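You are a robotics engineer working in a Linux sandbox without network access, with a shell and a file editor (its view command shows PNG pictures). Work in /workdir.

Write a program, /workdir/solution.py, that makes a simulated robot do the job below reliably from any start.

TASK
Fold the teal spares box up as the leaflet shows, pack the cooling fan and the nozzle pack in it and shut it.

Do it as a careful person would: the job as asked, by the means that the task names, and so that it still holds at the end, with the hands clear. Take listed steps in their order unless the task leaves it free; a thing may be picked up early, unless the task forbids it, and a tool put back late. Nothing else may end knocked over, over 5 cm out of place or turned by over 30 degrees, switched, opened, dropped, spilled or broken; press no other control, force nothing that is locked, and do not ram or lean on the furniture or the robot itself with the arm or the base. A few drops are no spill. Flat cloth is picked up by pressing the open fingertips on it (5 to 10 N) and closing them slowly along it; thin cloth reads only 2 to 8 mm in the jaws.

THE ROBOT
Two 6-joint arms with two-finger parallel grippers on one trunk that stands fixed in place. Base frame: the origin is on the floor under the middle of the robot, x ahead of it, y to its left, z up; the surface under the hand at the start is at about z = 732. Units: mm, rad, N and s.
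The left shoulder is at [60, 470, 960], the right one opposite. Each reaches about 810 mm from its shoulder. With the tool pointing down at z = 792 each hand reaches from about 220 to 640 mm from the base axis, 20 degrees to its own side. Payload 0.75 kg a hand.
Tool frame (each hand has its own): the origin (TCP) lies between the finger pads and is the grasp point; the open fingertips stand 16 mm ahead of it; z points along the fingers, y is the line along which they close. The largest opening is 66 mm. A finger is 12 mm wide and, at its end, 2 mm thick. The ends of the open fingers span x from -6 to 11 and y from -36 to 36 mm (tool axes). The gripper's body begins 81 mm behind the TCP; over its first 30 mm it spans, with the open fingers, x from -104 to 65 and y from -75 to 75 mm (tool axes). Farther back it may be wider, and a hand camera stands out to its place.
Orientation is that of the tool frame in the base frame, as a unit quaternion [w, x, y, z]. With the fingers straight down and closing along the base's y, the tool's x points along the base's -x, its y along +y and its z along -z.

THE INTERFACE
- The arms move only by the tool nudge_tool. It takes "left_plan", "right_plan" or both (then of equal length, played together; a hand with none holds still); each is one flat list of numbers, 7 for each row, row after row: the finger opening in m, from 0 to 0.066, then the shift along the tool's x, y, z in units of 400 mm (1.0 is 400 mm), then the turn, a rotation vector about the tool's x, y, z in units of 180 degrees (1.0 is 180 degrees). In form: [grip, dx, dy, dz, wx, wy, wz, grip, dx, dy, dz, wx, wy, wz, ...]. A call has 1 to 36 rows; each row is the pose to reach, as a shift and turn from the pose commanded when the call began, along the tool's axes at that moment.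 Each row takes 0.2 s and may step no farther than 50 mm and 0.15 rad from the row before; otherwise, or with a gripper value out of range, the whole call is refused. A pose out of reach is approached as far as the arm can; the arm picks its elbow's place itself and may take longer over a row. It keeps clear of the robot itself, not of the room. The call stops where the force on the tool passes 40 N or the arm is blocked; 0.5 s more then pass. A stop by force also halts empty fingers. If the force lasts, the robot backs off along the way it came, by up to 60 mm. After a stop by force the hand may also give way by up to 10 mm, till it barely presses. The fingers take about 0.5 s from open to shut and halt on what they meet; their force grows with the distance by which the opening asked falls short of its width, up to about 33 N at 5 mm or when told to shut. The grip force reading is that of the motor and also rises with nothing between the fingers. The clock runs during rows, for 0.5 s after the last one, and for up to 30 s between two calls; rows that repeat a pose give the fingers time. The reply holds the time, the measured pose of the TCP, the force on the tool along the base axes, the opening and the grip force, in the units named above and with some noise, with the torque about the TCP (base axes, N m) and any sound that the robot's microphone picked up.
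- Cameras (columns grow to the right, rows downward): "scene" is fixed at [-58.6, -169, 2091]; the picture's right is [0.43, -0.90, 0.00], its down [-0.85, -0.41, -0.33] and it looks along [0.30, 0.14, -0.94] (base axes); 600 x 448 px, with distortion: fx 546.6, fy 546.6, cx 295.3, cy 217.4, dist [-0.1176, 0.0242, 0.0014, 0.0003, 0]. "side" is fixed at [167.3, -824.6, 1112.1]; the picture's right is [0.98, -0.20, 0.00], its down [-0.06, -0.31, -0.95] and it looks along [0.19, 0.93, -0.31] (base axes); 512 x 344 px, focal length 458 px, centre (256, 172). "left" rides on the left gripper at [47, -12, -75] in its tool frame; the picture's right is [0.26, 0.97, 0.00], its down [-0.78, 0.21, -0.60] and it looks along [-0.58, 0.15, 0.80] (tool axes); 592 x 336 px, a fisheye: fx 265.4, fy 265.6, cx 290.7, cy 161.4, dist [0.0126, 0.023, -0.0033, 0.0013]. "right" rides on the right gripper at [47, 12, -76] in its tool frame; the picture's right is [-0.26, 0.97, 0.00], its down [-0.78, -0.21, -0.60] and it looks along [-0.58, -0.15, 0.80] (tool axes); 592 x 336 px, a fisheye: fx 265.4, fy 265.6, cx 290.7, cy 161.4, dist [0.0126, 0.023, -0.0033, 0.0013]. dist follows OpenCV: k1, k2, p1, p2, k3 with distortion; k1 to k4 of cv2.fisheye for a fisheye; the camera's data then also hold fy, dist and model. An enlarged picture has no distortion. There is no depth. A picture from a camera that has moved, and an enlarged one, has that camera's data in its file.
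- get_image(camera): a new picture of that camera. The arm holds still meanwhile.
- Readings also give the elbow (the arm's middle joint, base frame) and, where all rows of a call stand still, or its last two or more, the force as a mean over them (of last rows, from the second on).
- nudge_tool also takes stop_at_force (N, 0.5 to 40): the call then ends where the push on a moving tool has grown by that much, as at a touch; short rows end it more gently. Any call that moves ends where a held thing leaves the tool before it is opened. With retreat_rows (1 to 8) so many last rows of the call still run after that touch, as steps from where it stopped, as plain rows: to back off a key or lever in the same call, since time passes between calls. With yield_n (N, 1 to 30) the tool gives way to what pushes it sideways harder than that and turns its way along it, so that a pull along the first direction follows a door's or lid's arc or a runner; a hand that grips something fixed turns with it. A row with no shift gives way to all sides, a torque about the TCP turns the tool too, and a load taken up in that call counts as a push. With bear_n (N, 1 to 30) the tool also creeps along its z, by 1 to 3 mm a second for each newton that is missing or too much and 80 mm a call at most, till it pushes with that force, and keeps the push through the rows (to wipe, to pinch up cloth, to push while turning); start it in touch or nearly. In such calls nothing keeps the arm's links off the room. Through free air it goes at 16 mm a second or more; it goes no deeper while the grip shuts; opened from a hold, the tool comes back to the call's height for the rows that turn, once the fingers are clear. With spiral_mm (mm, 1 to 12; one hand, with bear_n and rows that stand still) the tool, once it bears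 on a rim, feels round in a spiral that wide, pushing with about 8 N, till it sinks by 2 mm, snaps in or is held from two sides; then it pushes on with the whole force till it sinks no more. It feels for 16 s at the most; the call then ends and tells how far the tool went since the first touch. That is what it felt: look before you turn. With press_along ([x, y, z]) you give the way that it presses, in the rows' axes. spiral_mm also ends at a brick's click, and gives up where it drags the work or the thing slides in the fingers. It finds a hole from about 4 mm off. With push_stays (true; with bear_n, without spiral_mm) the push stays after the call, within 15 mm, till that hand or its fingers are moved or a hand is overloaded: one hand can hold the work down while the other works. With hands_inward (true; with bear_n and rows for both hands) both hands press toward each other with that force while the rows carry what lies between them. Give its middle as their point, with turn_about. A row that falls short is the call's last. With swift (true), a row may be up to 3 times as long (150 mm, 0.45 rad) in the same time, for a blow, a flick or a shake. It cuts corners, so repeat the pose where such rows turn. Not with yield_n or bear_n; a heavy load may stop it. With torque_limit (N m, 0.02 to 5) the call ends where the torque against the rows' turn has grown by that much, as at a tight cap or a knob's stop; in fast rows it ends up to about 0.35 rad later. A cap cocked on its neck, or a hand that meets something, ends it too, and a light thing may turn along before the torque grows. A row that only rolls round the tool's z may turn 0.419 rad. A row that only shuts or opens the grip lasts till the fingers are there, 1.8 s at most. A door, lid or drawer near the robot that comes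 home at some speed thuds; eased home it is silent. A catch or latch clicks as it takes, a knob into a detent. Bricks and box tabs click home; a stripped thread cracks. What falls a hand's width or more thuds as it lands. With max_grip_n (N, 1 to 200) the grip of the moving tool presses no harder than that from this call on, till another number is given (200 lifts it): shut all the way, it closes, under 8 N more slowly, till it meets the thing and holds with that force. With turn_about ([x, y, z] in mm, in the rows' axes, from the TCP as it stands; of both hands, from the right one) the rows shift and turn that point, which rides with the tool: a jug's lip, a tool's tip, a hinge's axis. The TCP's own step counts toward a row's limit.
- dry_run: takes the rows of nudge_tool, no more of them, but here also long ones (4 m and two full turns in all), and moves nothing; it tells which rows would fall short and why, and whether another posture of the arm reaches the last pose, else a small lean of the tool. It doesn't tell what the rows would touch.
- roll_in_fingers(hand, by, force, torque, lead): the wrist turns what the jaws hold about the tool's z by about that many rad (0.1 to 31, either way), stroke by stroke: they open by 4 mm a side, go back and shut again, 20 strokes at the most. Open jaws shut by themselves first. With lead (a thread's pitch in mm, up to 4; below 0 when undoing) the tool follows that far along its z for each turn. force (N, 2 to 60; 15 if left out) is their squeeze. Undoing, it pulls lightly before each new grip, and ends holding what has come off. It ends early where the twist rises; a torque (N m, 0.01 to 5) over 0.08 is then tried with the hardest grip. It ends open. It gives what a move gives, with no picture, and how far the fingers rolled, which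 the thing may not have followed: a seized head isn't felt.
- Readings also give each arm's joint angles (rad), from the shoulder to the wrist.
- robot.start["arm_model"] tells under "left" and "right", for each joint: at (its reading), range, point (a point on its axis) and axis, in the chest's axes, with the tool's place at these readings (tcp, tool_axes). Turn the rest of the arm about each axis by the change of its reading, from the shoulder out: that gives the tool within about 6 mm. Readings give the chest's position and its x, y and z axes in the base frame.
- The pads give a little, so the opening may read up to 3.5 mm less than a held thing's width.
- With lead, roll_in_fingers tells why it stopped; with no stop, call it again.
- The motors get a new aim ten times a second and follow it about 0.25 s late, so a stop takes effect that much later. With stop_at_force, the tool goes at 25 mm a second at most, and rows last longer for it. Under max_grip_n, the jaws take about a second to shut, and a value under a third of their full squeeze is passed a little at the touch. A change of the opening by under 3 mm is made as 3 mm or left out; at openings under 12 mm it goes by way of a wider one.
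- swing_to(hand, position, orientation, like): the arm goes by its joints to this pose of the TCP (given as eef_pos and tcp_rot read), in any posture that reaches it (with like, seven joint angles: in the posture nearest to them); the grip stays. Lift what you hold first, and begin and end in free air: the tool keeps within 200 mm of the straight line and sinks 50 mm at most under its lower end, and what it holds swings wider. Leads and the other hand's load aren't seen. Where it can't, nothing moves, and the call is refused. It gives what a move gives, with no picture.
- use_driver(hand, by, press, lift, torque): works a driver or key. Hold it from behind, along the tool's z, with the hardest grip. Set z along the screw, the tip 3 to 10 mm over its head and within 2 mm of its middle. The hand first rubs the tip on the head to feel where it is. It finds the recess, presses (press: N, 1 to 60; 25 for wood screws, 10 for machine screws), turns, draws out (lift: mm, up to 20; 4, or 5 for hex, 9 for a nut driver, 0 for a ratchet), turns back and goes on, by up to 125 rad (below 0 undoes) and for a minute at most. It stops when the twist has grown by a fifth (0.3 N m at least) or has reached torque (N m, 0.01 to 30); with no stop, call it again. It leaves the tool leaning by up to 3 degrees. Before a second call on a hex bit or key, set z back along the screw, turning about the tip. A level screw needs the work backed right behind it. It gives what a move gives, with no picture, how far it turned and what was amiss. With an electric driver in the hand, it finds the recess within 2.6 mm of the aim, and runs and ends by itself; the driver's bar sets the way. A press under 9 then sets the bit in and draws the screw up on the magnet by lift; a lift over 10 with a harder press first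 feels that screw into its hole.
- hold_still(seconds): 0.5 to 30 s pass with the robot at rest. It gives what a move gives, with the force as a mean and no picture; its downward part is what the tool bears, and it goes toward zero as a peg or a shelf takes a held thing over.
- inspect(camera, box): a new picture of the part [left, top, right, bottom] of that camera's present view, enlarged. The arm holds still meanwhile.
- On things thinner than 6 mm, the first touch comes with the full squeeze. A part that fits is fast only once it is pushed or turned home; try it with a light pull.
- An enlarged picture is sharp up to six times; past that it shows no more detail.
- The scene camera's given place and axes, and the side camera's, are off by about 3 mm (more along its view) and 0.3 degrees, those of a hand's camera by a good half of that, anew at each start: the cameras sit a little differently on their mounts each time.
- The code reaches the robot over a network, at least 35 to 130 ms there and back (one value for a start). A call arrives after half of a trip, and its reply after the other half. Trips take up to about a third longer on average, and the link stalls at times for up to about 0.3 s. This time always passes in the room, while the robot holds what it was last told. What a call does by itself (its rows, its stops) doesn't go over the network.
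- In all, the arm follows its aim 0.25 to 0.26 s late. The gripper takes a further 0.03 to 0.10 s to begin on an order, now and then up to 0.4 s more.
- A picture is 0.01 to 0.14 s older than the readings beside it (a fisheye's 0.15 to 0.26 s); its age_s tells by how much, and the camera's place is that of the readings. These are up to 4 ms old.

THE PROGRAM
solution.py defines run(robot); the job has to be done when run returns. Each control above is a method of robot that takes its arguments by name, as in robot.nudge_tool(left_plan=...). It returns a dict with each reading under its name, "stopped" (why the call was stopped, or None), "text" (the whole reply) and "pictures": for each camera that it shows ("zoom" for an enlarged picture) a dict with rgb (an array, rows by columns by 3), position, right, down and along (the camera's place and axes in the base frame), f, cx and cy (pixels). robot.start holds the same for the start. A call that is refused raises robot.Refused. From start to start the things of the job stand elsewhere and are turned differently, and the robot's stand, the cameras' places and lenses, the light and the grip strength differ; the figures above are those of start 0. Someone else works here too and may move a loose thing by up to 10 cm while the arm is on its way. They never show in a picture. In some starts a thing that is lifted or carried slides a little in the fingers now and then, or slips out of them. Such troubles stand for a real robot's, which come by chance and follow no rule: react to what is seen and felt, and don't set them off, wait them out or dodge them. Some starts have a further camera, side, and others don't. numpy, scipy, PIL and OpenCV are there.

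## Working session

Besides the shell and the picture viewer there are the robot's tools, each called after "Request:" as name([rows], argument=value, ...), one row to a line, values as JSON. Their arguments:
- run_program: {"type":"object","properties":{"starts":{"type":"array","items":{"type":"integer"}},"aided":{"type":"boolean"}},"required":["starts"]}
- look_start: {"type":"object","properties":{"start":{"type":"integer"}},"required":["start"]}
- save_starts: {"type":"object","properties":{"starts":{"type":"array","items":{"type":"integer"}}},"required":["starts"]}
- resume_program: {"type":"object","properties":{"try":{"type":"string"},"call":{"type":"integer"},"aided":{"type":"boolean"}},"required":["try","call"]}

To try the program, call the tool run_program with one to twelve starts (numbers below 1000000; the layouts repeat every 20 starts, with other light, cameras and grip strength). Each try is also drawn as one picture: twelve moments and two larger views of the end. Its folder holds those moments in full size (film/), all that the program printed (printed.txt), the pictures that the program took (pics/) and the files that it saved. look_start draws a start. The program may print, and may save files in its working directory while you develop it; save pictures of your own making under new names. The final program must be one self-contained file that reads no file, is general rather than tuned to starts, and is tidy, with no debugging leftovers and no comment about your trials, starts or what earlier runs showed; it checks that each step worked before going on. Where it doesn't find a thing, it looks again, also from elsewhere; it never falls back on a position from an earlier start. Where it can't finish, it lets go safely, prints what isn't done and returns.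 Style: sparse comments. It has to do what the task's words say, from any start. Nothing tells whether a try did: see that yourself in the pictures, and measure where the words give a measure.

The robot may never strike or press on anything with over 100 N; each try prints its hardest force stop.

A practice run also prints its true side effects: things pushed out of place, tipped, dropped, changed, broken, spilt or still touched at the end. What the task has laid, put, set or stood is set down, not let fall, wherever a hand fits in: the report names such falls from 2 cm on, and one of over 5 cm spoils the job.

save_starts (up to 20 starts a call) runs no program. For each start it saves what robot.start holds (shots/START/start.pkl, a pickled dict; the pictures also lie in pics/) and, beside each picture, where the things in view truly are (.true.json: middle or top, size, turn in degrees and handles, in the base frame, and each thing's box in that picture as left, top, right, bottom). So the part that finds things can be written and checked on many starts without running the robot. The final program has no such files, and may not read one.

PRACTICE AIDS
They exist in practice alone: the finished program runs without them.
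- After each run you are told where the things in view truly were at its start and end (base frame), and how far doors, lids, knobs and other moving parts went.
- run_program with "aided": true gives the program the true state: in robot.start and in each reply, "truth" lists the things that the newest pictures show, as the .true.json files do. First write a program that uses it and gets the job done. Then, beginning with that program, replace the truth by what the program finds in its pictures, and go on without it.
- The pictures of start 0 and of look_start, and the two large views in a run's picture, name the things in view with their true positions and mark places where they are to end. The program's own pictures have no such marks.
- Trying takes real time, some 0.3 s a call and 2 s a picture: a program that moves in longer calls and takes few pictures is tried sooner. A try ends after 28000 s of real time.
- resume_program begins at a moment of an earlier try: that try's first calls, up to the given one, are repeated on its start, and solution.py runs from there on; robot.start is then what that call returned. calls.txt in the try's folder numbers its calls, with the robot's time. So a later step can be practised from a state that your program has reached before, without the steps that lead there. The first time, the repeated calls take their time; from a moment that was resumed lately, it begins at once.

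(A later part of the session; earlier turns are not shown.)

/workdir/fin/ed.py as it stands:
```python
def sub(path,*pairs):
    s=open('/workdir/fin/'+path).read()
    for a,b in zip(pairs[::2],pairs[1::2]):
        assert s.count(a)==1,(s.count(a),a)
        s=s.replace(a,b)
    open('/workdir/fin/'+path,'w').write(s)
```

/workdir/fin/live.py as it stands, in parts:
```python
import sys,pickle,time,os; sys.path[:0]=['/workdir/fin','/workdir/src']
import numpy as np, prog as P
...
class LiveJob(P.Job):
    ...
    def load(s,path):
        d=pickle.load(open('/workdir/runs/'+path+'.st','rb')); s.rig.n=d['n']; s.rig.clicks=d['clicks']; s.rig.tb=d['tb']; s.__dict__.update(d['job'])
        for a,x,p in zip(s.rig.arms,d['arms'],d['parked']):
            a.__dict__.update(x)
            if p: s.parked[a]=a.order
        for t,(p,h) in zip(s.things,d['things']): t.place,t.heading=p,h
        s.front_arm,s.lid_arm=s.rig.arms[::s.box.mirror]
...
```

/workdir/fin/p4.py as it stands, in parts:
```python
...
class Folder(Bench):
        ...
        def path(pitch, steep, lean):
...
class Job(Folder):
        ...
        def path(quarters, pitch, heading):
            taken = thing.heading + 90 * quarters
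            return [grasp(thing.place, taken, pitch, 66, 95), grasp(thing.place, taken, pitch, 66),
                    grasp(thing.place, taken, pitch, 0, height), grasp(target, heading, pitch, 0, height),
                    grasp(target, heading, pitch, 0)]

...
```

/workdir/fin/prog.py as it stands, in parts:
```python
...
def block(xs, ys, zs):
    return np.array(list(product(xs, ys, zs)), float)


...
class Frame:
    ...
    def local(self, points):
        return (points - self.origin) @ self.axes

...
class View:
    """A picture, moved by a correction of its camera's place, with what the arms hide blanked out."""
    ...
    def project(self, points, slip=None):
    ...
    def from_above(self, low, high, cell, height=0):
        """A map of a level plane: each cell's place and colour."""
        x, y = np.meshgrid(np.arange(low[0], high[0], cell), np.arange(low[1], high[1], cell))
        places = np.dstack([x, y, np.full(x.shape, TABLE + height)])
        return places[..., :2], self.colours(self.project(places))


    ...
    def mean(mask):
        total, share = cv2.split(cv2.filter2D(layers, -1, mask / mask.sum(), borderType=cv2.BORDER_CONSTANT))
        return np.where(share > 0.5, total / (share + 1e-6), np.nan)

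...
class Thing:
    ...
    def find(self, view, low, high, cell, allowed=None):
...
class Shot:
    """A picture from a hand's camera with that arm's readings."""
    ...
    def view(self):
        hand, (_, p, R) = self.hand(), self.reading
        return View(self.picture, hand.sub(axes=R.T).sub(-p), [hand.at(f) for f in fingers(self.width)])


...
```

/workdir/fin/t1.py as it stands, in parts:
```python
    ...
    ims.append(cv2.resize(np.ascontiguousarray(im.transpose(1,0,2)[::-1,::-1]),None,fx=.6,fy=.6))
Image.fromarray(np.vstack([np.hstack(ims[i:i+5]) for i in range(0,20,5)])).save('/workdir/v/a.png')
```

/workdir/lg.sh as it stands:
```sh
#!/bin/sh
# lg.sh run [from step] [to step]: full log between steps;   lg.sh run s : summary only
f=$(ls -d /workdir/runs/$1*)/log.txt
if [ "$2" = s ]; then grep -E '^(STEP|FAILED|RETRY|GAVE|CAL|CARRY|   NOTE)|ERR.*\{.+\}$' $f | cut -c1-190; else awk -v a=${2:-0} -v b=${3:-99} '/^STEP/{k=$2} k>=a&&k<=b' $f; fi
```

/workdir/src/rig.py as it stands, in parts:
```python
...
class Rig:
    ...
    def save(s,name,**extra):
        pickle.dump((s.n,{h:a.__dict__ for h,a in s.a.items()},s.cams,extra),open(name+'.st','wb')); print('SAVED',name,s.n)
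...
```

```bash
cd /workdir; for s in 0 2; do echo == $s; ./lg.sh 052_start$s s | cut -c1-170; done
```

```text
== 0
CAL left [ 1.2  0.3 -0.4 -2.5 -1.  -0.1] [-0.5  3.9  0.2  0.  -0.   0. ]
CAL right [-1.  -0.3  0.2  1.6  0.8 -2.8] [ 2.2  1.1 -0.6 -0.1 -0.3 -0. ]
STEP 0 make room for the blank beside the cooling fan call 36 real 74
CARRY cooling fan [595. 403. 732.] 0 ([591.0, 404.0, 742.0], -98.0) to [620.  387.5 732. ]
STEP 1 make room for the blank beside the nozzle pack call 51 real 97
STEP 2 fold up the far side call 53 real 101
LOOK 97 carry_out:1348/fold_side:930 [408.8  20.  160.9] sup 0.81 moved 9.7 cpu 0.2 {} ERR [1.4 1.5 0.3] {'fs': -7}
STEP 3 fold up the near side call 107 real 186
LOOK 117 carry_out:1348/fold_side:930 [414.6  14.7 159.7] sup 0.76 moved 11.0 cpu 0.2 {} ERR [1.6 1.4 0.2] {'ns': -6}
STEP 4 fold in the far front ear call 127 real 224
STEP 5 fold in the near front ear call 152 real 267
STEP 6 fold in the far back ear call 167 real 295
STEP 7 fold in the near back ear call 182 real 328
STEP 8 raise the front wall call 207 real 373
LOOK 224 carry_out:1354 [418.2  20.6 167.4] sup 0.75 moved 3.5 cpu 0.9 {'fw': 50} ERR [1.6 1.4 0.2] {'wt': 6, 'iw': -18}
STEP 9 lock the inner wall call 224 real 410
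LOOK 226 lock_front:1033/hold_far_side:972 [418.3  20.7 167.4] sup 0.81 moved 0.2 cpu 0.5 {} ERR [1.7 1.6 0.2] {'fw': 6, 'wt': 6, 'iw': -18}
LOOK 230 carry_out:1348/lock_front:1035 [420.3  20.  167.2] sup 0.78 moved 2.4 cpu 0.3 {} ERR [1.8 1.5 0.2] {'fw': 6, 'wt': 6, 'iw': -18}
LOOK 241 lock_front:1058/press_tabs_home:1012 [420.8  19.3 167.2] sup 0.91 moved 0.9 cpu 0.3 {} ERR [1.8 1.4 0.2] {'wt': 6, 'iw': -6}
   NOTE 263 lock_front:1058/press_tabs_home:1020 ['heard: click, click']
LOOK 269 carry_out:1348/lock_front:1066 [420.7  20.1 166.9] sup 0.95 moved 1.0 cpu 0.3 {} ERR [1.9 1.4 0.3] {'wt': 12, 'iw': -11}
STEP 10 raise the back wall call 275 real 502
LOOK 285 raise_back:1076/bring:878 [432.5   2.2 174.5] sup 0.88 moved 60.1 cpu 0.4 {} ERR [1.2 1.6 0.4] {'ns': -18, 'nfe': -9}
LOOK 287 bring:876/drag:862 [432.4   2.4 174.5] sup 0.86 moved 0.2 cpu 0.3 {} ERR [1.2 1.8 0.3] {'ns': -18, 'nfe': -14}
LOOK 295 raise_back:1076/bring:878 [427.3  -2.5 177.9] sup 0.85 moved 15.8 cpu 0.4 {} ERR [1.4 1.5 0.3] {'ns': -18, 'nfe': -12}
LOOK 297 bring:876/drag:862 [427.2  -2.3 177.9] sup 0.79 moved 0.3 cpu 0.4 {} ERR [1.2 1.7 0.4] {'ns': -18, 'nfe': -10}
LOOK 305 raise_back:1076/bring:878 [424.8  -3.1 179.4] sup 0.84 moved 6.0 cpu 0.4 {} ERR [1.2 1.5 0.4] {'ns': -18, 'nfe': -6}
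LOOK 307 bring:876/drag:862 [424.7  -3.1 179.4] sup 0.77 moved 0.1 cpu 0.3 {} ERR [1.1 1.5 0.4] {'ns': -18, 'nfe': -5}
LOOK 315 raise_back:1076/bring:878 [422.9  -2.9 180.2] sup 0.84 moved 3.2 cpu 0.3 {} ERR [1.3 1.6 0.4] {'ns': -17, 'nfe': -5}
LOOK 317 bring:876/drag:862 [422.9  -2.8 180.2] sup 0.74 moved 0.2 cpu 0.3 {} ERR [1.2 1.7 0.4] {'fw': -3, 'ns': -17, 'nfe': -5}
LOOK 325 raise_back:1076/bring:878 [420.1  -4.4 181. ] sup 0.84 moved 4.8 cpu 0.4 {} ERR [1.3 1.6 0.3] {'ns': -17, 'nfe': -5}
LOOK 327 bring:876/drag:862 [420.1  -4.3 181. ] sup 0.76 moved 0.2 cpu 0.3 {} ERR [1.3 1.7 0.3] {'fw': -3, 'ns': -17, 'nfe': -5}
LOOK 335 raise_back:1076/bring:878 [417.7  -4.3 181.6] sup 0.84 moved 3.2 cpu 0.5 {} ERR [1.4 1.5 0.4] {'ns': -17, 'nfe': -5}
LOOK 337 carry_out:1348/raise_back:1092 [417.6  -4.2 181.6] sup 0.91 moved 0.2 cpu 0.2 {} ERR [1.3 1.6 0.4] {'ns': -17, 'nfe': -4}
LOOK 351 carry_out:1354 [416.9  -3.6 182.3] sup 0.85 moved 2.9 cpu 1.6 {'bw': 42} ERR [1.4 1.1 0.4] {'ns': -17, 'nfe': -5}
STEP 11 fold the near wing call 351 real 617
LOOK 353 hold_floor:1117/press:844 [416.8  -3.6 182.3] sup 0.82 moved 0.1 cpu 0.4 {} ERR [1.3 1.1 0.4] {'fw': -4, 'ns': -17, 'nfe': -6}
LOOK 355 hold_floor:1117/press:847 [416.7  -3.4 182.3] sup 0.80 moved 0.4 cpu 0.5 {} ERR [1.2 1.1 0.3] {'fw': -4, 'ns': -17, 'nfe': -6}
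LOOK 372 carry_out:1354 [416.9  -1.3 182.4] sup 0.87 moved 2.5 cpu 0.8 {'nw': 88} ERR [1.5 1.2 0.4] {'ns': -17, 'nfe': -5}
STEP 12 fold the far wing call 372 real 665
LOOK 374 hold_floor:1117/press:844 [417.   -1.4 182.4] sup 0.84 moved 0.2 cpu 0.5 {} ERR [1.5 1.2 0.5] {'ns': -17, 'nfe': -6}
LOOK 376 hold_floor:1117/press:847 [416.1  -0.1 182.2] sup 0.83 moved 2.3 cpu 0.4 {} ERR [1.4 1.1 0.4] {'fw': -4, 'ns': -17, 'nfe': -5}
LOOK 393 carry_out:1354 [414.9   0.5 181.3] sup 0.86 moved 5.6 cpu 0.7 {'fw': 91} ERR [1.7 1.1 0.3] {'ns': -17, 'nfe': -5}
STEP 13 fold the flap call 393 real 713
LOOK 395 hold_floor:1117/press:844 [415.2   0.6 181.2] sup 0.79 moved 0.5 cpu 0.4 {} ERR [2.  1.2 0.3] {'fw': -4, 'ns': -18, 'nfe': -5}
LOOK 397 hold_floor:1117/press:847 [414.9   0.9 181.2] sup 0.79 moved 0.6 cpu 0.5 {} ERR [1.9 1.4 0.3] {'fw': -4, 'ns': -17, 'nfe': -5}
LOOK 408 carry_out:1354 [413.3   2.2 181. ] sup 0.86 moved 2.7 cpu 1.9 {'bw': 33, 'flap': 56} ERR [1.5 1.2 0.4] {'ns': -17, 'nfe': -5}
STEP 14 pack the cooling fan call 408 real 746
CARRY cooling fan [619. 388. 732.] 0 ([614.0, 391.0, 742.0], -97.0) to [375.6  13.4 735. ]
LOOK 422 carry_out:1354 [413.3   2.2 181. ] sup 0.86 moved 0.1 cpu 0.3 {} ERR [1.5 1.2 0.4] {'ns': -17, 'nfe': -5}
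STEP 15 pack the nozzle pack call 422 real 768
CARRY nozzle pack [ 364. -296.  732.] 45 ([360.0, -297.0, 741.0], -132.0) to [435.2 -10.6 735. ]
LOOK 436 carry_out:1354 [413.3   2.2 181. ] sup 0.85 moved 0.0 cpu 0.6 {} ERR [1.5 1.2 0.4] {'ns': -17, 'nfe': -5}
STEP 16 shut the lid call 436 real 788
LOOK 438 shut:1177/press:844 [413.3   2.2 181. ] sup 0.85 moved 0.1 cpu 0.6 {} ERR [1.5 1.3 0.4] {'fw': -3, 'ns': -17, 'nfe': -5}
LOOK 440 shut:1177/press:847 [413.8   2.6 181.3] sup 0.84 moved 1.7 cpu 0.5 {} ERR [1.9 1.1 0.6] {'fw': -3, 'ns': -17, 'nfe': -5}
LOOK 446 carry_out:1348/shut:1207 [414.1   5.1 181.1] sup 0.75 moved 3.0 cpu 0.5 {} ERR [1.3 1.5 0.2] {'ns': -17, 'nfe': -5}
LOOK 455 shut:1217/press:844 [416.5  10.2 181.1] sup 0.61 moved 5.7 cpu 1.2 {} ERR [1.6 1.5 0.2] {'fw': -3, 'flap': -3, 'ns': -18, 'fs': 3, 'nfe': -5, 'nbe': -9}
LOOK 459 shut:1217/press:847 [417.8   7.5 181.3] sup 0.56 moved 3.6 cpu 1.3 {} ERR [0.2 1.4 0.2] {'fw': -5, 'wt': -3, 'iw': 4, 'flap': -14, 'ns': -16, 'fs': 3, 'nfe': -11
LOOK 465 carry_out:1354 [418.6  13.  180.2] sup 0.75 moved 7.7 cpu 3.3 {'bw': 51, 'lid': 50} ERR [2.5 1.4 0.2] {'fw': -5, 'wt': -4, 'iw': 5, 'flap': 7, 'ns': -19, 'nfe': 
RETRY 16 1
LOOK 467 shut:1177/press:844 [417.5  13.  180.5] sup 0.77 moved 1.4 cpu 0.5 {} ERR [1.2 1.3 0.4] {'fw': -5, 'wt': -4, 'iw': 5, 'lid': -3, 'ns': -18, 'nfe': -5, 'nbe': -10
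LOOK 469 shut:1177/press:847 [418.6  12.9 180.6] sup 0.76 moved 1.2 cpu 0.6 {} ERR [2.3 0.7 0.5] {'fw': -6, 'wt': -4, 'iw': 5, 'ns': -19, 'nfe': -5, 'nbe': -7}
LOOK 475 carry_out:1348/shut:1207 [428.3  24.7 187.8] sup 0.65 moved 30.0 cpu 0.7 {} ERR [1.5 0.  0.2] {'fw': -4, 'wt': -4, 'iw': 4, 'bw': 3, 'lid': -3, 'ns': -17, 'nfe':
LOOK 482 shut:1217/press:844 [438.4  30.4 188. ] sup 0.62 moved 11.9 cpu 0.7 {} ERR [1.1 1.4 0.4] {'fw': -5, 'wt': -4, 'iw': 4, 'flap': -3, 'ns': -18, 'nfe': -6, 'nbe': -
FAILED the box was moved
LOOK 487 carry_out:1354 [438.4  30.4 188. ] sup 0.75 moved 0.0 cpu 3.5 {'bw': 88, 'lid': 87} ERR [1.1 1.4 0.5] {'wt': -4, 'iw': 4, 'flap': -3, 'ns': -18, 'nfe': -5, 'ffe'
RETRY 16 2
LOOK 489 shut:1177/press:844 [438.4  30.4 188. ] sup 0.68 moved 0.0 cpu 0.7 {} ERR [1.1 1.4 0.4] {'fw': -4, 'wt': -4, 'iw': 4, 'flap': -3, 'ns': -18, 'nfe': -8, 'ffe': -4
LOOK 491 shut:1177/press:847 [438.7  30.5 188.2] sup 0.71 moved 0.6 cpu 0.9 {} ERR [1.5 0.8 0.6] {'fw': -4, 'wt': -4, 'iw': 4, 'flap': -3, 'ns': -18, 'nfe': -6, 'ffe': -3
LOOK 499 carry_out:1348/shut:1207 [433.7  30.2 187.9] sup 0.39 moved 5.4 cpu 2.0 {} ERR [-3.4  0.8  0.3] {'fw': -4, 'wt': -4, 'iw': 4, 'lid': -32, 'flap': -5, 'ns': -13, 
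LOOK 508 shut:1217/press:844 [436.8  44.3 187.2] sup 0.84 moved 15.6 cpu 1.5 {} ERR [2.1 1.4 0.2] {'fw': -4, 'wt': -4, 'iw': 4, 'lid': -3, 'nfe': -3, 'ffe': -4, 'nw': 9}
FAILED the box was moved
LOOK 513 carry_out:1354 [436.8  44.2 187.2] sup 0.88 moved 0.1 cpu 3.5 {'bw': 88, 'lid': 91} ERR [2.  1.4 0.2] {'fw': -3, 'wt': -4, 'iw': 4, 'nfe': -3, 'ffe': -3, 'nw': 1
RETRY 16 3
GAVE UP strict
== 2
CAL left [ 1.1 -0.3  0.4 -0.9 -1.8 -1.9] [ 1.   0.1 -2.5 -0.1 -0.1  0. ]
CAL right [-0.1  0.1 -0.1 -1.1  1.8 -0.9] [-0.6  1.4 -0.  -0.1 -0.2 -0. ]
STEP 0 make room for the blank beside the cooling fan call 36 real 78
CARRY cooling fan [376. 352. 732.] 0 ([371.0, 354.0, 742.0], -167.0) to [440.  387.5 732. ]
STEP 1 make room for the blank beside the nozzle pack call 51 real 99
STEP 2 fold up the far side call 53 real 103
LOOK 85 carry_out:1348/fold_side:930 [406.9  21.  158.3] sup 0.88 moved 13.8 cpu 0.2 {} ERR [ 0.3 -3.6 -0.7] {'fs': -4}
STEP 3 fold up the near side call 95 real 169
LOOK 105 carry_out:1348/fold_side:930 [410.2  15.4 157.5] sup 0.81 moved 6.5 cpu 0.3 {} ERR [ 0.5 -3.8 -0.8] {'ns': -10}
LOOK 115 carry_out:1354 [409.2  16.5 157.4] sup 0.86 moved 2.2 cpu 0.5 {'ns': 85} ERR [ 0.  -3.6 -0.7] {'nfe': 6, 'nbe': 6}
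STEP 4 fold in the far front ear call 115 real 206
LOOK 117 bring:876/drag:862 [409.2  16.6 157.4] sup 0.81 moved 0.1 cpu 0.2 {} ERR [-0.1 -3.5 -0.7] {'nfe': 6, 'nbe': 6}
LOOK 125 fold_ear:940/bring:878 [412.1  23.6 165.3] sup 0.87 moved 45.1 cpu 0.3 {} ERR [ 0.2 -3.7 -0.7] {'nfe': 6, 'nbe': 6}
LOOK 127 fold_ear:941/press:844 [412.1  23.5 165.3] sup 0.83 moved 0.2 cpu 0.2 {} ERR [ 0.1 -3.7 -0.7] {'nfe': 6, 'nbe': 6}
LOOK 129 fold_ear:941/press:847 [412.2  23.7 165.4] sup 0.84 moved 0.5 cpu 0.2 {} ERR [ 0.2 -3.7 -0.7] {'nfe': 6, 'nbe': 6}
LOOK 140 carry_out:1354 [417.4  18.3 162.3] sup 0.87 moved 18.2 cpu 0.4 {'ffe': 70} ERR [-0.2 -3.6 -0.7] {'nfe': 6, 'nbe': 6}
RETRY 4 1
LOOK 142 bring:876/drag:862 [417.3  18.4 162.3] sup 0.83 moved 0.2 cpu 0.2 {} ERR [-0.3 -3.6 -0.7] {'nfe': 6, 'nbe': 6}
LOOK 150 fold_ear:940/bring:878 [416.4  22.4 167. ] sup 0.87 moved 24.2 cpu 0.3 {} ERR [ 0.1 -3.6 -0.7] {'nfe': 6, 'nbe': 6}
LOOK 152 fold_ear:941/press:844 [416.4  22.2 166.9] sup 0.84 moved 0.2 cpu 0.2 {} ERR [ 0.  -3.7 -0.7] {'nfe': 6, 'nbe': 6}
LOOK 154 fold_ear:941/press:847 [416.4  22.1 167. ] sup 0.85 moved 0.5 cpu 0.2 {} ERR [-0.  -3.7 -0.7] {'nfe': 6, 'nbe': 6}
LOOK 165 carry_out:1354 [422.8  16.5 163.4] sup 0.87 moved 21.0 cpu 0.5 {'ffe': 72} ERR [-0.2 -3.6 -0.7] {'nfe': 6, 'nbe': 6}
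RETRY 4 2
LOOK 167 bring:876/drag:862 [422.7  16.7 163.4] sup 0.83 moved 0.3 cpu 0.3 {} ERR [-0.2 -3.6 -0.7] {'nfe': 6, 'nbe': 6}
LOOK 175 fold_ear:940/bring:878 [418.3  23.4 167.4] sup 0.86 moved 21.5 cpu 0.2 {} ERR [-0.2 -3.5 -0.7] {'nfe': 6, 'nbe': 6}
LOOK 177 fold_ear:941/press:844 [418.3  23.1 167.3] sup 0.84 moved 0.3 cpu 0.2 {} ERR [-0.1 -3.8 -0.7] {'nfe': 6, 'nbe': 6}
LOOK 179 fold_ear:941/press:847 [418.2  24.  167.5] sup 0.85 moved 1.3 cpu 0.2 {} ERR [-0.  -3.8 -0.7] {'nfe': 6, 'nbe': 6}
LOOK 190 carry_out:1354 [416.3  23.8 168. ] sup 0.84 moved 3.6 cpu 0.5 {'ffe': 99} ERR [ 0.1 -3.7 -0.7] {'nfe': 6, 'nbe': 6}
STEP 5 fold in the near front ear call 190 real 335
LOOK 192 fold_ear:941/press:844 [416.4  23.6 167.9] sup 0.80 moved 0.3 cpu 0.3 {} ERR [ 0.2 -3.8 -0.8] {'nfe': 6, 'nbe': 6}
LOOK 194 fold_ear:941/press:847 [416.3  23.5 168. ] sup 0.81 moved 0.5 cpu 0.3 {} ERR [ 0.2 -3.8 -0.7] {'nfe': 6, 'nbe': 6}
LOOK 205 carry_out:1354 [418.1  21.3 167.2] sup 0.87 moved 5.6 cpu 0.5 {'nfe': -6} ERR [ 0.1 -3.6 -0.7] {'nfe': -102, 'nbe': 6}
RETRY 5 1
LOOK 207 fold_ear:941/press:844 [418.   21.2 167.2] sup 0.85 moved 0.3 cpu 0.3 {} ERR [-0.  -3.8 -0.7] {'nfe': -107, 'nbe': 6}
LOOK 209 fold_ear:941/press:847 [418.   20.9 167.2] sup 0.85 moved 0.3 cpu 0.3 {} ERR [ 0.1 -3.8 -0.7] {'nfe': -108, 'nbe': 6}
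LOOK 220 carry_out:1354 [419.8  18.9 166.4] sup 0.87 moved 5.3 cpu 0.5 {'nfe': 100} ERR [-0.2 -3.7 -0.7] {'nbe': 6}
STEP 6 fold in the far back ear call 220 real 398
LOOK 222 fold_ear:941/press:844 [419.6  18.9 166.5] sup 0.90 moved 0.3 cpu 0.3 {} ERR [-0.3 -3.6 -0.6] {'nbe': 6}
LOOK 224 fold_ear:941/press:847 [419.8  18.8 166.4] sup 0.90 moved 0.4 cpu 0.3 {} ERR [-0.1 -3.6 -0.7] {'nbe': 6}
LOOK 235 carry_out:1354 [419.8  18.9 166.3] sup 0.88 moved 0.7 cpu 0.6 {'fbe': 95} ERR [-0.2 -3.7 -0.7] {'nbe': 6}
STEP 7 fold in the near back ear call 235 real 429
LOOK 237 fold_ear:941/press:844 [419.7  19.  166.3] sup 0.90 moved 0.3 cpu 0.3 {} ERR [-0.3 -3.7 -0.7] {'nbe': 6}
LOOK 239 fold_ear:941/press:847 [419.9  18.9 166.3] sup 0.90 moved 0.3 cpu 0.3 {} ERR [-0.1 -3.8 -0.7] {'nbe': 6}
STEP 8 raise the front wall call 250 real 461
LOOK 267 carry_out:1354 [420.   16.3 166.9] sup 0.72 moved 5.8 cpu 1.0 {'fw': 70} ERR [-0.7 -3.4 -0.5] {'fw': 21, 'wt': 4, 'iw': -13}
STEP 9 lock the inner wall call 267 real 496
LOOK 269 lock_front:1033/hold_far_side:972 [419.5  16.6 167.1] sup 0.66 moved 0.9 cpu 0.5 {} ERR [-1.2 -3.1 -0.4] {'fw': 21, 'wt': 4, 'iw': -13}
LOOK 275 carry_out:1348/lock_front:1035 [419.7  16.5 167.1] sup 0.60 moved 0.6 cpu 1.0 {} ERR [-1.4 -3.1 -0.4] {'fw': 20, 'wt': 4, 'iw': -13}
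LOOK 286 lock_front:1058/press_tabs_home:1012 [421.3  13.3 166.9] sup 0.89 moved 4.1 cpu 0.2 {} ERR [ 0.  -3.8 -0.8] {'wt': 3, 'iw': -3}
   NOTE 298 lock_front:1058/press_tabs_home:1020 ['heard: click, click']
LOOK 304 carry_out:1348/lock_front:1066 [421.4  15.7 166.6] sup 0.94 moved 2.5 cpu 0.3 {} ERR [ 0.2 -3.8 -0.8] {'wt': 11, 'iw': -10}
LOOK 310 carry_out:1354 [421.1  15.9 166.6] sup 0.94 moved 0.4 cpu 0.5 {'fw': 91} ERR [ 0.1 -3.8 -0.7] {'wt': 4, 'iw': -3}
STEP 10 raise the back wall call 310 real 567
LOOK 312 bring:876/drag:862 [421.2  15.7 166.6] sup 0.89 moved 0.3 cpu 0.2 {} ERR [ 0.2 -4.1 -0.8] {'wt': 4, 'iw': -3}
LOOK 320 raise_back:1076/bring:878 [421.5   0.9 176.6] sup 0.89 moved 60.4 cpu 0.4 {} ERR [-0.6 -3.9 -0.7] {'wt': 4, 'iw': -3, 'ns': -8}
LOOK 322 bring:876/drag:862 [421.6   1.2 176.6] sup 0.82 moved 0.3 cpu 0.3 {} ERR [-0.5 -3.6 -0.7] {'wt': 4, 'iw': -3, 'ns': -8, 'nfe': -8}
LOOK 330 raise_back:1076/bring:878 [420.2  -2.  180.1] sup 0.91 moved 18.8 cpu 0.3 {} ERR [-0.6 -3.7 -0.6] {'wt': 4, 'iw': -3, 'ns': -8, 'nfe': -9}
LOOK 332 bring:876/drag:862 [420.   -1.9 180.2] sup 0.84 moved 0.3 cpu 0.2 {} ERR [-0.7 -3.7 -0.6] {'wt': 4, 'iw': -3, 'ns': -8, 'nfe': -9}
LOOK 340 raise_back:1076/bring:878 [417.6  -4.1 181.7] sup 0.88 moved 6.9 cpu 0.4 {} ERR [-0.4 -3.7 -0.7] {'wt': 4, 'iw': -3, 'ns': -7, 'nfe': -8}
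LOOK 342 bring:876/drag:862 [417.4  -4.1 181.8] sup 0.79 moved 0.3 cpu 0.3 {} ERR [-0.7 -3.6 -0.6] {'wt': 4, 'iw': -3, 'ns': -7, 'nfe': -4}
LOOK 350 raise_back:1076/bring:878 [417.1  -3.7 182. ] sup 0.88 moved 1.0 cpu 0.3 {} ERR [-0.6 -3.8 -0.7] {'wt': 4, 'iw': -3, 'ns': -7, 'nfe': -3}
LOOK 352 carry_out:1348/raise_back:1092 [417.1  -3.4 182. ] sup 0.92 moved 0.3 cpu 0.2 {} ERR [-0.6 -3.5 -0.6] {'wt': 4, 'iw': -3, 'ns': -7, 'nfe': -3}
LOOK 366 carry_out:1354 [416.9  -6.2 182.4] sup 0.89 moved 4.1 cpu 1.4 {'bw': 42} ERR [-0.8 -4.9 -0.7] {'wt': 4, 'iw': -4, 'ns': -7, 'nfe': -4}
STEP 11 fold the near wing call 366 real 652
LOOK 368 hold_floor:1117/press:844 [417.   -6.2 182.4] sup 0.85 moved 0.1 cpu 0.1 {} ERR [-0.9 -4.8 -0.7] {'wt': 4, 'iw': -4, 'ns': -7, 'nfe': -4}
LOOK 370 hold_floor:1117/press:847 [416.9  -5.5 182.5] sup 0.90 moved 0.8 cpu 0.2 {} ERR [-0.9 -4.1 -0.7] {'wt': 4, 'iw': -4, 'ns': -7, 'nfe': -4}
   NOTE 379 carry_out:1348/fold_wing:1154 ['stopped in row 12 (right hand): the held thing left the tool; the commanded pose is now the measured one']
   NOTE 381 carry_out:1348/fold_wing:1155 ['stopped in row 4 (right hand): the held thing left the tool; the commanded pose is now the measured one']
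LOOK 389 carry_out:1354 [418.9  -7.2 182.6] sup 0.87 moved 3.0 cpu 0.6 {'nw': 88} ERR [-0.5 -4.9 -0.8] {'wt': 5, 'iw': -4, 'ns': -7, 'nfe': -3}
STEP 12 fold the far wing call 389 real 699
LOOK 391 hold_floor:1117/press:844 [419.3  -6.3 182.6] sup 0.85 moved 1.0 cpu 0.3 {} ERR [-0.1 -4.  -0.8] {'wt': 5, 'iw': -4, 'ns': -8, 'nfe': -3}
LOOK 393 hold_floor:1117/press:847 [419.1  -6.3 182.5] sup 0.90 moved 0.3 cpu 0.2 {} ERR [-0.1 -4.2 -0.8] {'wt': 5, 'iw': -4, 'ns': -8, 'nfe': -4}
LOOK 410 carry_out:1354 [417.2  -6.3 181.1] sup 0.89 moved 8.6 cpu 0.9 {'fw': 91} ERR [-0.1 -4.8 -0.9] {'wt': 5, 'iw': -4, 'ns': -8, 'nfe': -10}
STEP 13 fold the flap call 410 real 743
LOOK 412 hold_floor:1117/press:844 [417.3  -5.7 181.1] sup 0.89 moved 0.7 cpu 0.3 {} ERR [ 0.  -4.2 -0.8] {'wt': 5, 'iw': -4, 'ns': -8, 'nfe': -14}
LOOK 414 hold_floor:1117/press:847 [417.2  -5.3 181.1] sup 0.91 moved 0.5 cpu 0.3 {} ERR [-0.1 -4.  -0.8] {'wt': 5, 'iw': -4, 'ns': -8, 'nfe': -16}
LOOK 425 carry_out:1354 [416.4  -4.2 181.1] sup 0.91 moved 1.3 cpu 1.7 {'bw': 31, 'flap': 57} ERR [ 0.1 -4.7 -0.8] {'wt': 5, 'iw': -4, 'ns': -8, 'nfe': -18}
STEP 14 pack the cooling fan call 425 real 777
CARRY cooling fan [445. 388. 732.] 0 ([438.0, 393.0, 742.0], 176.0) to [438.3   4.2 735. ]
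FAILED the cooling fan is not in the grip
LOOK 433 carry_out:1354 [416.6  -4.2 181.1] sup 0.90 moved 0.1 cpu 0.3 {} ERR [ 0.2 -4.7 -0.8] {'wt': 5, 'iw': -4, 'ns': -8, 'nfe': -18}
RETRY 14 1
CARRY cooling fan [442. 388. 732.] 0 ([436.0, 390.0, 742.0], 176.0) to [438.4   4.3 735. ]
FAILED the cooling fan is not in the grip
LOOK 441 carry_out:1354 [416.5  -4.1 181.1] sup 0.91 moved 0.0 cpu 0.3 {} ERR [ 0.2 -4.7 -0.8] {'wt': 5, 'iw': -4, 'ns': -8, 'nfe': -18}
RETRY 14 2
CARRY cooling fan [442. 385. 732.] 0 ([436.0, 388.0, 742.0], 176.0) to [438.4   4.3 735. ]
FAILED the cooling fan is not in the grip
LOOK 449 carry_out:1354 [416.5  -4.1 181.1] sup 0.90 moved 0.0 cpu 0.3 {} ERR [ 0.2 -4.7 -0.8] {'wt': 5, 'iw': -4, 'ns': -8, 'nfe': -18}
RETRY 14 3
GAVE UP strict
```

View /workdir/runs/052_start0/film.png

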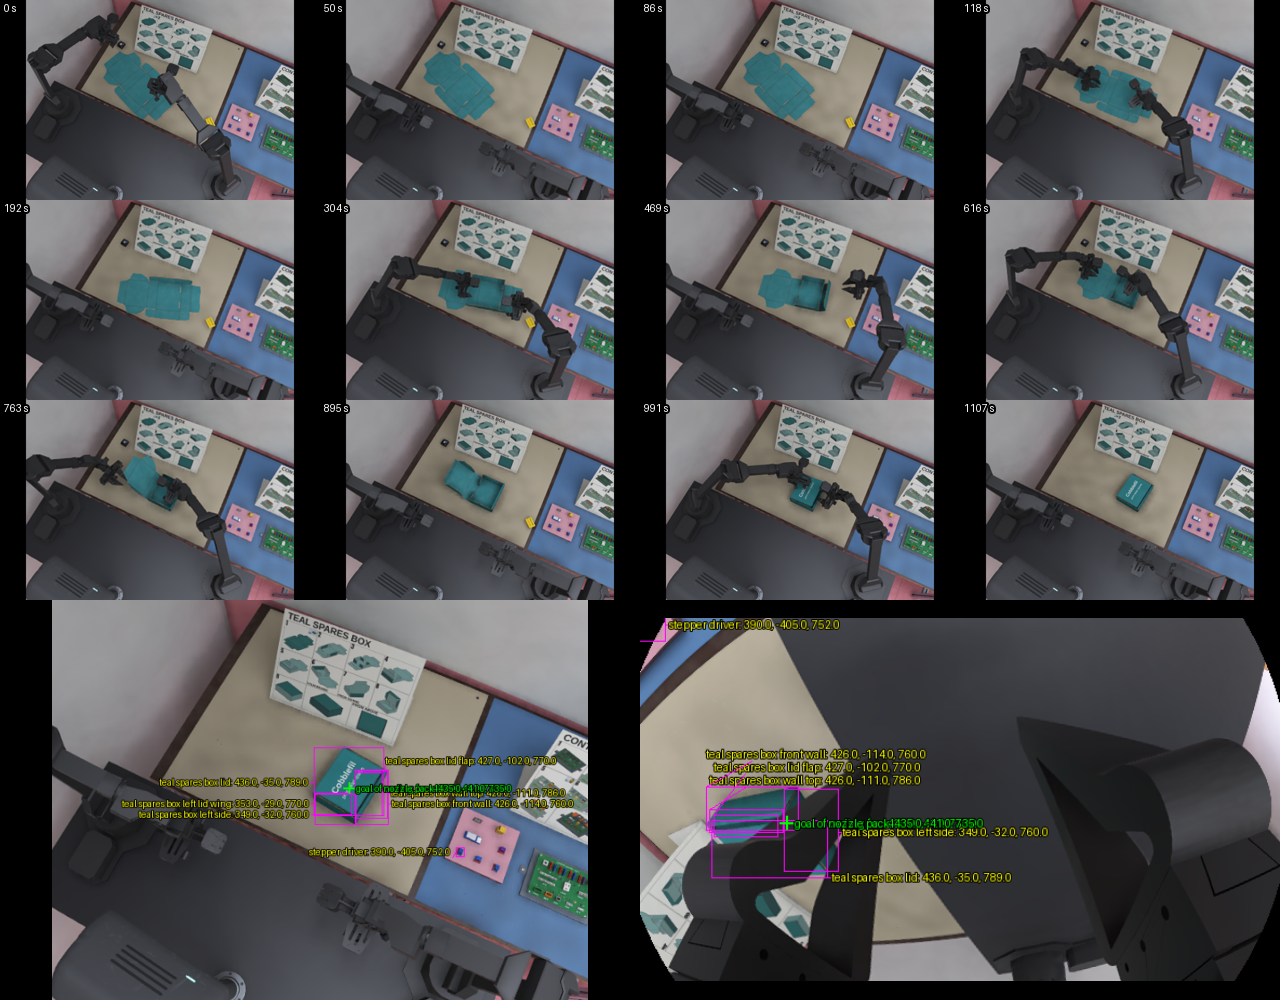

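```bash
cd /workdir; ./lg.sh 052_start2 14 14 | head -12| cut -c1-170;  ./lg.sh 052_start2 0 0 | cut -c1-170; ./lg.sh 052_start10 14 14 | head -12| cut -c1-170; ls runs/052_start2/h4*; ./lg.sh 052_start2 4 4 | cut -c1-150 | sed -n '8,26p'
```

```text
STEP 14 pack the cooling fan call 425 real 777
CARRY cooling fan [445. 388. 732.] 0 ([438.0, 393.0, 742.0], 176.0) to [438.3   4.2 735. ]
   427 carry:1264 [416.4   0.5 181.9]   F* e[4,-1,-3] f[4,0,1] w64
   429 carry:1277 [416.4   0.5 181.9]   F* e[5,1,-1] f[5,-2,14] w65
   430 carry:1278 [416.4   0.5 181.9]   F* e[2,0,-1] f[3,0,1] w55
FAILED the cooling fan is not in the grip
   431 clear:726 [416.4   0.5 181.9]   F* e[-1,-2,0] f[-1,0,-2] w66
LOOK 433 carry_out:1354 [416.6  -4.2 181.1] sup 0.90 moved 0.1 cpu 0.3 {} ERR [ 0.2 -4.7 -0.8] {'wt': 5, 'iw': -4, 'ns': -8, 'nfe': -18}
RETRY 14 1
CARRY cooling fan [442. 388. 732.] 0 ([436.0, 390.0, 742.0], 176.0) to [438.4   4.3 735. ]
   435 carry:1264 [416.4   0.5 181.9]   F* e[2,-1,1] f[5,0,1] w66
   437 carry:1277 [416.4   0.5 181.9]   F* e[3,0,-1] f[8,-3,14] w66
   5 survey:793 [428.7 132.4 191. ]   F* e[-2,-5,-2] f[3,-6,1] w66
   7 survey:793 [428.6 132.4 191. ]   F* e[0,-1,-2] f[-1,1,2] w66
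   9 survey:793 [428.6 132.4 191. ]   F* e[1,-2,-2] f[1,-5,2] w66
   11 survey:793 [428.6 132.4 191. ]   F* e[3,-1,-3] f[-1,1,1] w66
   13 survey:793 [428.6 132.4 191. ]   F* e[0,-1,0] f[0,-1,-3] w66
   15 survey:793 [428.6 132.4 191. ]   F* e[0,0,0] f[1,-5,1] w66
   17 clear:726 [428.6 132.4 191. ]   F* e[0,-2,0] f[0,0,-2] w66
LOOK 19 calibrate:803/survey:797 [430.4 137.  190.8] sup 0.85 moved 0.1 cpu 0.2 {} ERR [ 1.8  4.6 -0.1] {}
   20 survey:793 [428.6 132.4 191. ]   B* e[2,1,-1] f[3,3,1] w66
   22 survey:793 [428.6 132.4 191. ]   B* e[2,1,-2] f[0,-1,2] w66
   24 survey:793 [428.6 132.4 191. ]   B* e[2,2,0] f[4,4,1] w66
   26 survey:793 [428.6 132.4 191. ]   B* e[2,-1,-1] f[0,0,1] w66
   28 survey:793 [428.6 132.4 191. ]   B* e[0,1,-1] f[0,0,-3] w66
   30 survey:793 [428.6 132.4 191. ]   B* e[1,2,-2] f[4,3,1] w66
   32 clear:726 [428.6 132.4 191. ]   B* e[-2,0,0] f[0,0,-2] w66
LOOK 34 calibrate:803/survey:797 [430.4 137.  190.8] sup 0.85 moved 0.0 cpu 0.2 {} ERR [ 1.8  4.6 -0.1] {}
LOOK 35 prepare:1367/calibrate:835 [429.8 128.4 190.3] sup 0.85 moved 10.2 cpu 0.2 {} ERR [ 1.2 -3.9 -0.6] {}
CAL left [ 1.1 -0.3  0.4 -0.9 -1.8 -1.9] [ 1.   0.1 -2.5 -0.1 -0.1  0. ]
CAL right [-0.1  0.1 -0.1 -1.1  1.8 -0.9] [-0.6  1.4 -0.  -0.1 -0.2 -0. ]
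STEP 0 make room for the blank beside the cooling fan call 36 real 78
CARRY cooling fan [376. 352. 732.] 0 ([371.0, 354.0, 742.0], -167.0) to [440.  387.5 732. ]
   39 carry:1264 [428.6 132.4 191. ]   F* e[1,-2,-3] f[3,-1,1] w66
   41 carry:1277 [428.6 132.4 191. ]   F* e[5,-1,-2] f[1,0,8] w66
   42 carry:1278 [428.6 132.4 191. ]   F* e[-1,0,1] f[0,0,-3] w40
   43 carry:1280 [428.6 132.4 191. ]   F* e[-1,0,-1] f[0,0,-4] w40
   44 carry:1282 [428.6 132.4 190.9]   F* e[0,-2,-4] f[4,-2,1] w40
   45 carry:1284 [428.6 132.4 191. ]   F* e[2,-1,-2] f[-2,0,8] w40
   46 carry:1286 [428.6 132.4 191. ]   F* e[0,-1,1] f[0,0,-3] w49
   47 carry:1287 [428.6 132.4 190.9]   F* e[1,0,1] f[1,-1,-3] w49
   48 clear:726 [428.6 132.4 190.9]   F* e[1,0,2] f[0,-1,-3] w49
LOOK 51 carry_out:1354 [429.8 128.4 190.3] sup 0.85 moved 0.0 cpu 0.2 {} ERR [ 1.3 -4.  -0.6] {}
STEP 14 pack the cooling fan call 428 real 789
CARRY cooling fan [367. 376. 732.] 27 ([367.0, 375.0, 742.0], -71.0) to [425.7   6.4 735. ]
   430 carry:1264 [402.8   2.1 172.5]   F* e[3,0,-2] f[3,1,2] w66
   432 carry:1277 [402.8   2.1 172.5]   F* e[2,0,-2] f[2,0,3] w66
   433 carry:1278 [402.8   2.1 172.5]   F* e[1,1,1] f[-3,0,-3] w55
FAILED the cooling fan is not in the grip
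   434 clear:726 [402.8   2.1 172.5]   F* e[2,-1,0] f[0,0,-3] w66
LOOK 436 carry_out:1354 [402.8   1.5 172.4] sup 0.79 moved 0.1 cpu 0.3 {} ERR [ 0.  -0.6 -0.1] {'wt': 8, 'iw': -7, 'nfe': 3}
RETRY 14 1
CARRY cooling fan [367. 376. 732.] 27 ([366.0, 374.0, 742.0], -71.0) to [425.7   6.5 735. ]
   438 carry:1264 [402.8   2.1 172.5]   F* e[-1,-1,-2] f[2,0,1] w66
   440 carry:1277 [402.8   2.1 172.5]   F* e[2,0,-2] f[2,-1,2] w66
runs/052_start2/h428.pkl
runs/052_start2/h436.pkl
runs/052_start2/h444.pkl
   123 clear:726 [412.   27.2 166. ]   B* e[0,-1,0] f[0,-1,-3] w20
LOOK 125 fold_ear:940/bring:878 [412.1  23.6 165.3] sup 0.87 moved 45.1 cpu 0.3 {} ERR [ 0.2 -3.7 -0.7] {'nfe': 6, 'nbe': 6}
   126 press:843 [412.   27.2 166. ]   B* e[3,1,0] f[2,4,1] w60
LOOK 127 fold_ear:941/press:844 [412.1  23.5 165.3] sup 0.83 moved 0.2 cpu 0.2 {} ERR [ 0.1 -3.7 -0.7] {'nfe': 6, 'nbe': 6}
   128 press:846 [412.   27.3 166.1]   B* e[1,2,-1] f[-4,-7,13] w60
LOOK 129 fold_ear:941/press:847 [412.2  23.7 165.4] sup 0.84 moved 0.5 cpu 0.2 {} ERR [ 0.2 -3.7 -0.7] {'nfe': 6, 'nbe': 6}
   130 fold_ear:960 [411.9  26.9 166.1]   F* e[0,-5,1] f[8,-1,0] w66 B e[1,2,-1] f[-1,-7,13] w60
   131 fold_ear:961 [411.5  26.6 166.2]  ffe=43 F* e[1,-1,0] f[6,-2,1] w56 B e[1,3,-2] f[-2,-7,14] w60
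   132 fold_ear:962 [412.1  25.3 165.7]  fs=78 ffe=92 F* e[-6,-12,2] f[6,-8,2] w50 B e[1,4,-1] f[-1,-3,14] w60
   133 fold_ear:963 [416.8  21.2 163.2]  fs=82 ffe=118 F* e[-19,-31,5] f[6,-17,7] w18 B e[-1,6,-1] f[2,7,21] w60
   135 fold_ear:965 [417.7  20.3 162.6]  fs=80 ffe=69 F* e[0,-1,-5] f[1,-1,-3] w60 B e[0,6,-1] f[0,3,17] w60
   136 clear:726 [417.6  20.2 162.7]   F* e[0,-1,-1] f[0,0,-3] w60 B e[-1,7,-1] f[1,4,18] w60
   138 clear:726 [417.6  21.9 163. ]   B* e[-1,3,-1] f[1,0,-2] w60
LOOK 140 carry_out:1354 [417.4  18.3 162.3] sup 0.87 moved 18.2 cpu 0.4 {'ffe': 70} ERR [-0.2 -3.6 -0.7] {'nfe': 6, 'nbe': 6}
RETRY 4 1
   141 drag:861 [417.6  21.9 163. ]   F* e[0,1,-1] f[5,-1,0] w20 B* e[3,0,-2] f[3,2,1] w20
LOOK 142 bring:876/drag:862 [417.3  18.4 162.3] sup 0.83 moved 0.2 cpu 0.2 {} ERR [-0.3 -3.6 -0.7] {'nfe': 6, 'nbe': 6}
   143 drag:864 [417.6  22.  163. ]   F* e[2,-1,1] f[0,0,10] w20 B* e[0,2,-1] f[3,3,17] w20
   144 drag:866 [416.   26.1 167.9]   F* e[6,-2,1] f[-8,1,2] w20 B* e[0,1,-1] f[7,3,11] w20
```

```bash
cd /workdir; cat > /tmp/a.py <<'EOF'
import sys,pickle,glob; sys.path[:0]=['/workdir/fin','/workdir/src']
import numpy as np, prog as P, cv2
from PIL import Image
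ims=[]
for f in ['052_start2/h428','052_start2/h040','052_start10/h431']:
    d=pickle.load(open(f'/workdir/runs/{f}.pkl','rb'))
    class A: pass
    arm=P.Arm.__new__(P.Arm); arm.name=d['arm']; arm.sign=-1 if arm.name=='left' else 1; arm.shoulder=np.array([60.0,-470*arm.sign,960]); arm.offsets=d['offsets']; arm.mount=d['mount']
    s=P.Shot.__new__(P.Shot); s.picture=d['picture']; s.arm=arm; s.reading=d['reading']; s.width=d['width']
    v=s.view(); T={t['name']:t for t in d['truth']}['cooling fan']; c=np.array(T['centre'])
    th=P.Thing('f',(40,40,20),P.blackness,0.3); print(th.find(v,c-75,c+75,1.5),th.place,th.heading,c,T['yaw']%90,v.eye.round())
    pl,rgb=v.from_above(c-84,c+84,0.5,10)
    ims.append(np.hstack([d['picture']['rgb'],np.nan_to_num(rgb).astype(np.uint8)]))
Image.fromarray(np.vstack(ims)).save('/workdir/v/a.png')
EOF
python3 /tmp/a.py
```

```text
True [444. 384. 732.] 40.5 [438. 393. 742.] 86.0 [429. 453. 909.]
True [375.5 352.5 732. ] 13.5 [371. 354. 742.] 13.0 [322. 340. 919.]
True [370. 372. 732.] 58.5 [367. 375. 742.] 19.0 [325. 428. 908.]
```

View /workdir/v/a.png

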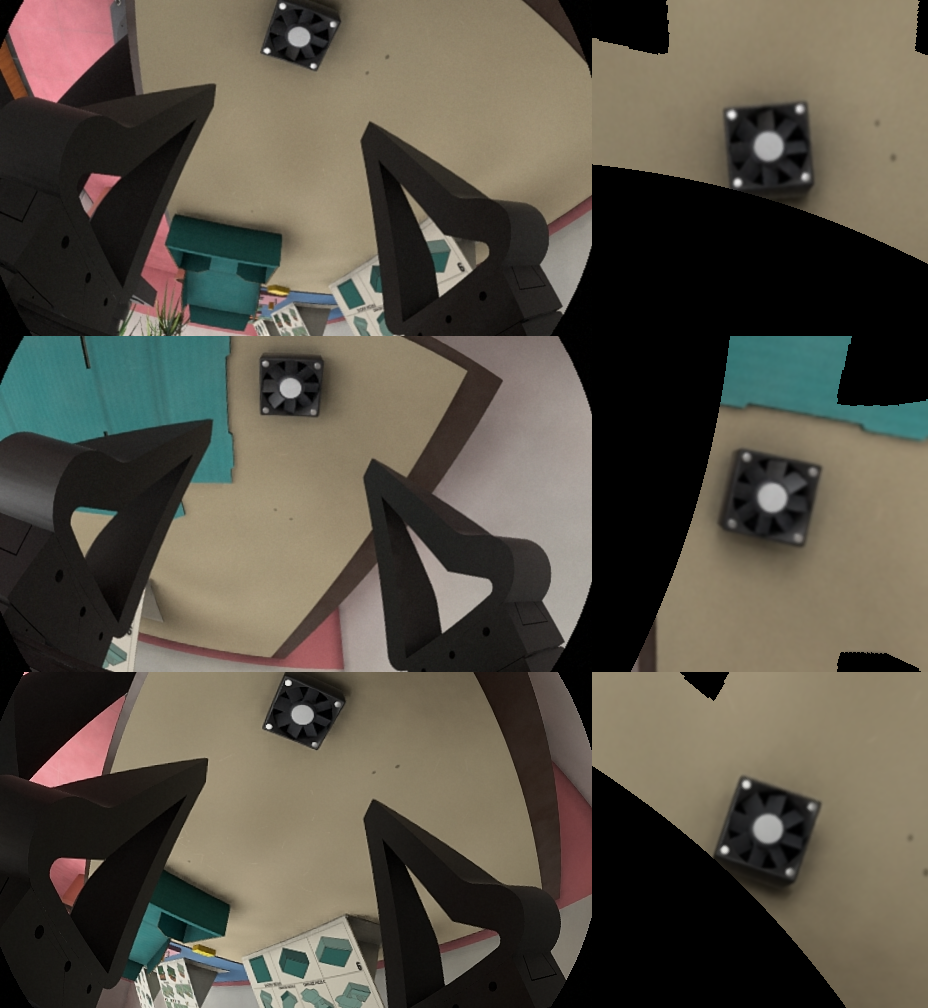

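```bash
cd /workdir; cat > /tmp/a.py <<'EOF'
import sys,pickle,glob; sys.path[:0]=['/workdir/fin','/workdir/src']
import numpy as np, prog as P, cv2
from PIL import Image
np.set_printoptions(precision=1,suppress=True,linewidth=200)
def mk(d,offsets=None,mount=None):
    arm=P.Arm.__new__(P.Arm); arm.name=d['arm']; arm.sign=-1 if arm.name=='left' else 1; arm.shoulder=np.array([60.0,-470*arm.sign,960]); arm.offsets=d['offsets'] if offsets is None else offsets; arm.mount=d['mount'] if mount is None else mount
    s=P.Shot.__new__(P.Shot); s.picture=d['picture']; s.arm=arm; s.reading=d['reading']; s.width=d['width']; return s
rows=[]
for run in ['052_start0','052_start2','052_start10','052_start14']:
    fs=sorted(glob.glob(f'/workdir/runs/{run}/h0[0-3]*.pkl'))[:12]; D=[pickle.load(open(f,'rb')) for f in fs]; row=[]
    for name in ('left','right'):
        S=[mk(d) for d in D if d['arm']==name]
        im=np.max([s.picture['rgb'] for s in S],0); s=S[0]; _,p,R=s.reading
        v=P.View(s.picture,P.Frame((0,0,0),P.EYE)); print(run,name,[round(x.width,1) for x in S],P.Frame(p,R).local(v.eye),s.picture['f'],s.picture['cx'],s.picture['cy'])
        for sy in (-1,1):
            px=v.project(P.Frame(p,R).at(P.block((-3,8),(sy*33,sy*35),(16,)))); c=px.mean(0).round().astype(int)
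            crop=cv2.resize(im[c[1]-20:c[1]+20,c[0]-20:c[0]+20],None,fx=6,fy=6,interpolation=cv2.INTER_NEAREST)
            for q in px: cv2.circle(crop,tuple(((q-c+20.5)*6).astype(int).tolist()),2,(255,0,0),-1)
            row.append(crop)
    rows.append(np.hstack(row))
Image.fromarray(np.vstack(rows)).save('/workdir/v/a.png')
EOF
python3 /tmp/a.py
```

```text
052_start0 left [66.0, 66.0, 66.0, 66.0, 66.0, 66.0] [ 46.2 -12.7 -76.2] 265.4 290.7 161.4
052_start0 right [66.0, 66.0, 66.0, 66.0, 66.0, 66.0] [ 46.5  12.2 -75.5] 265.4 290.7 161.4
052_start2 left [66.0, 66.0, 66.0, 66.0, 66.0, 66.0] [ 45.9 -13.1 -76.2] 265.4 290.7 161.4
052_start2 right [66.0, 66.0, 66.0, 66.0, 66.0, 66.0] [ 46.6  11.9 -75.4] 265.4 290.7 161.4
052_start10 left [66.1, 66.1, 66.1, 66.1, 66.1, 66.1] [ 46.9 -13.6 -76.5] 265.4 290.7 161.4
052_start10 right [66.1, 66.1, 66.1, 66.1, 66.1, 66.1] [ 47.5  11.6 -75.7] 265.4 290.7 161.4
052_start14 left [66.0, 66.0, 66.0, 66.0, 66.0, 66.0] [ 46.4 -11.9 -76. ] 265.4 290.7 161.4
052_start14 right [66.0, 66.0, 66.0, 66.0, 66.0, 66.0] [ 46.3  12.8 -75.3] 265.4 290.7 161.4
```

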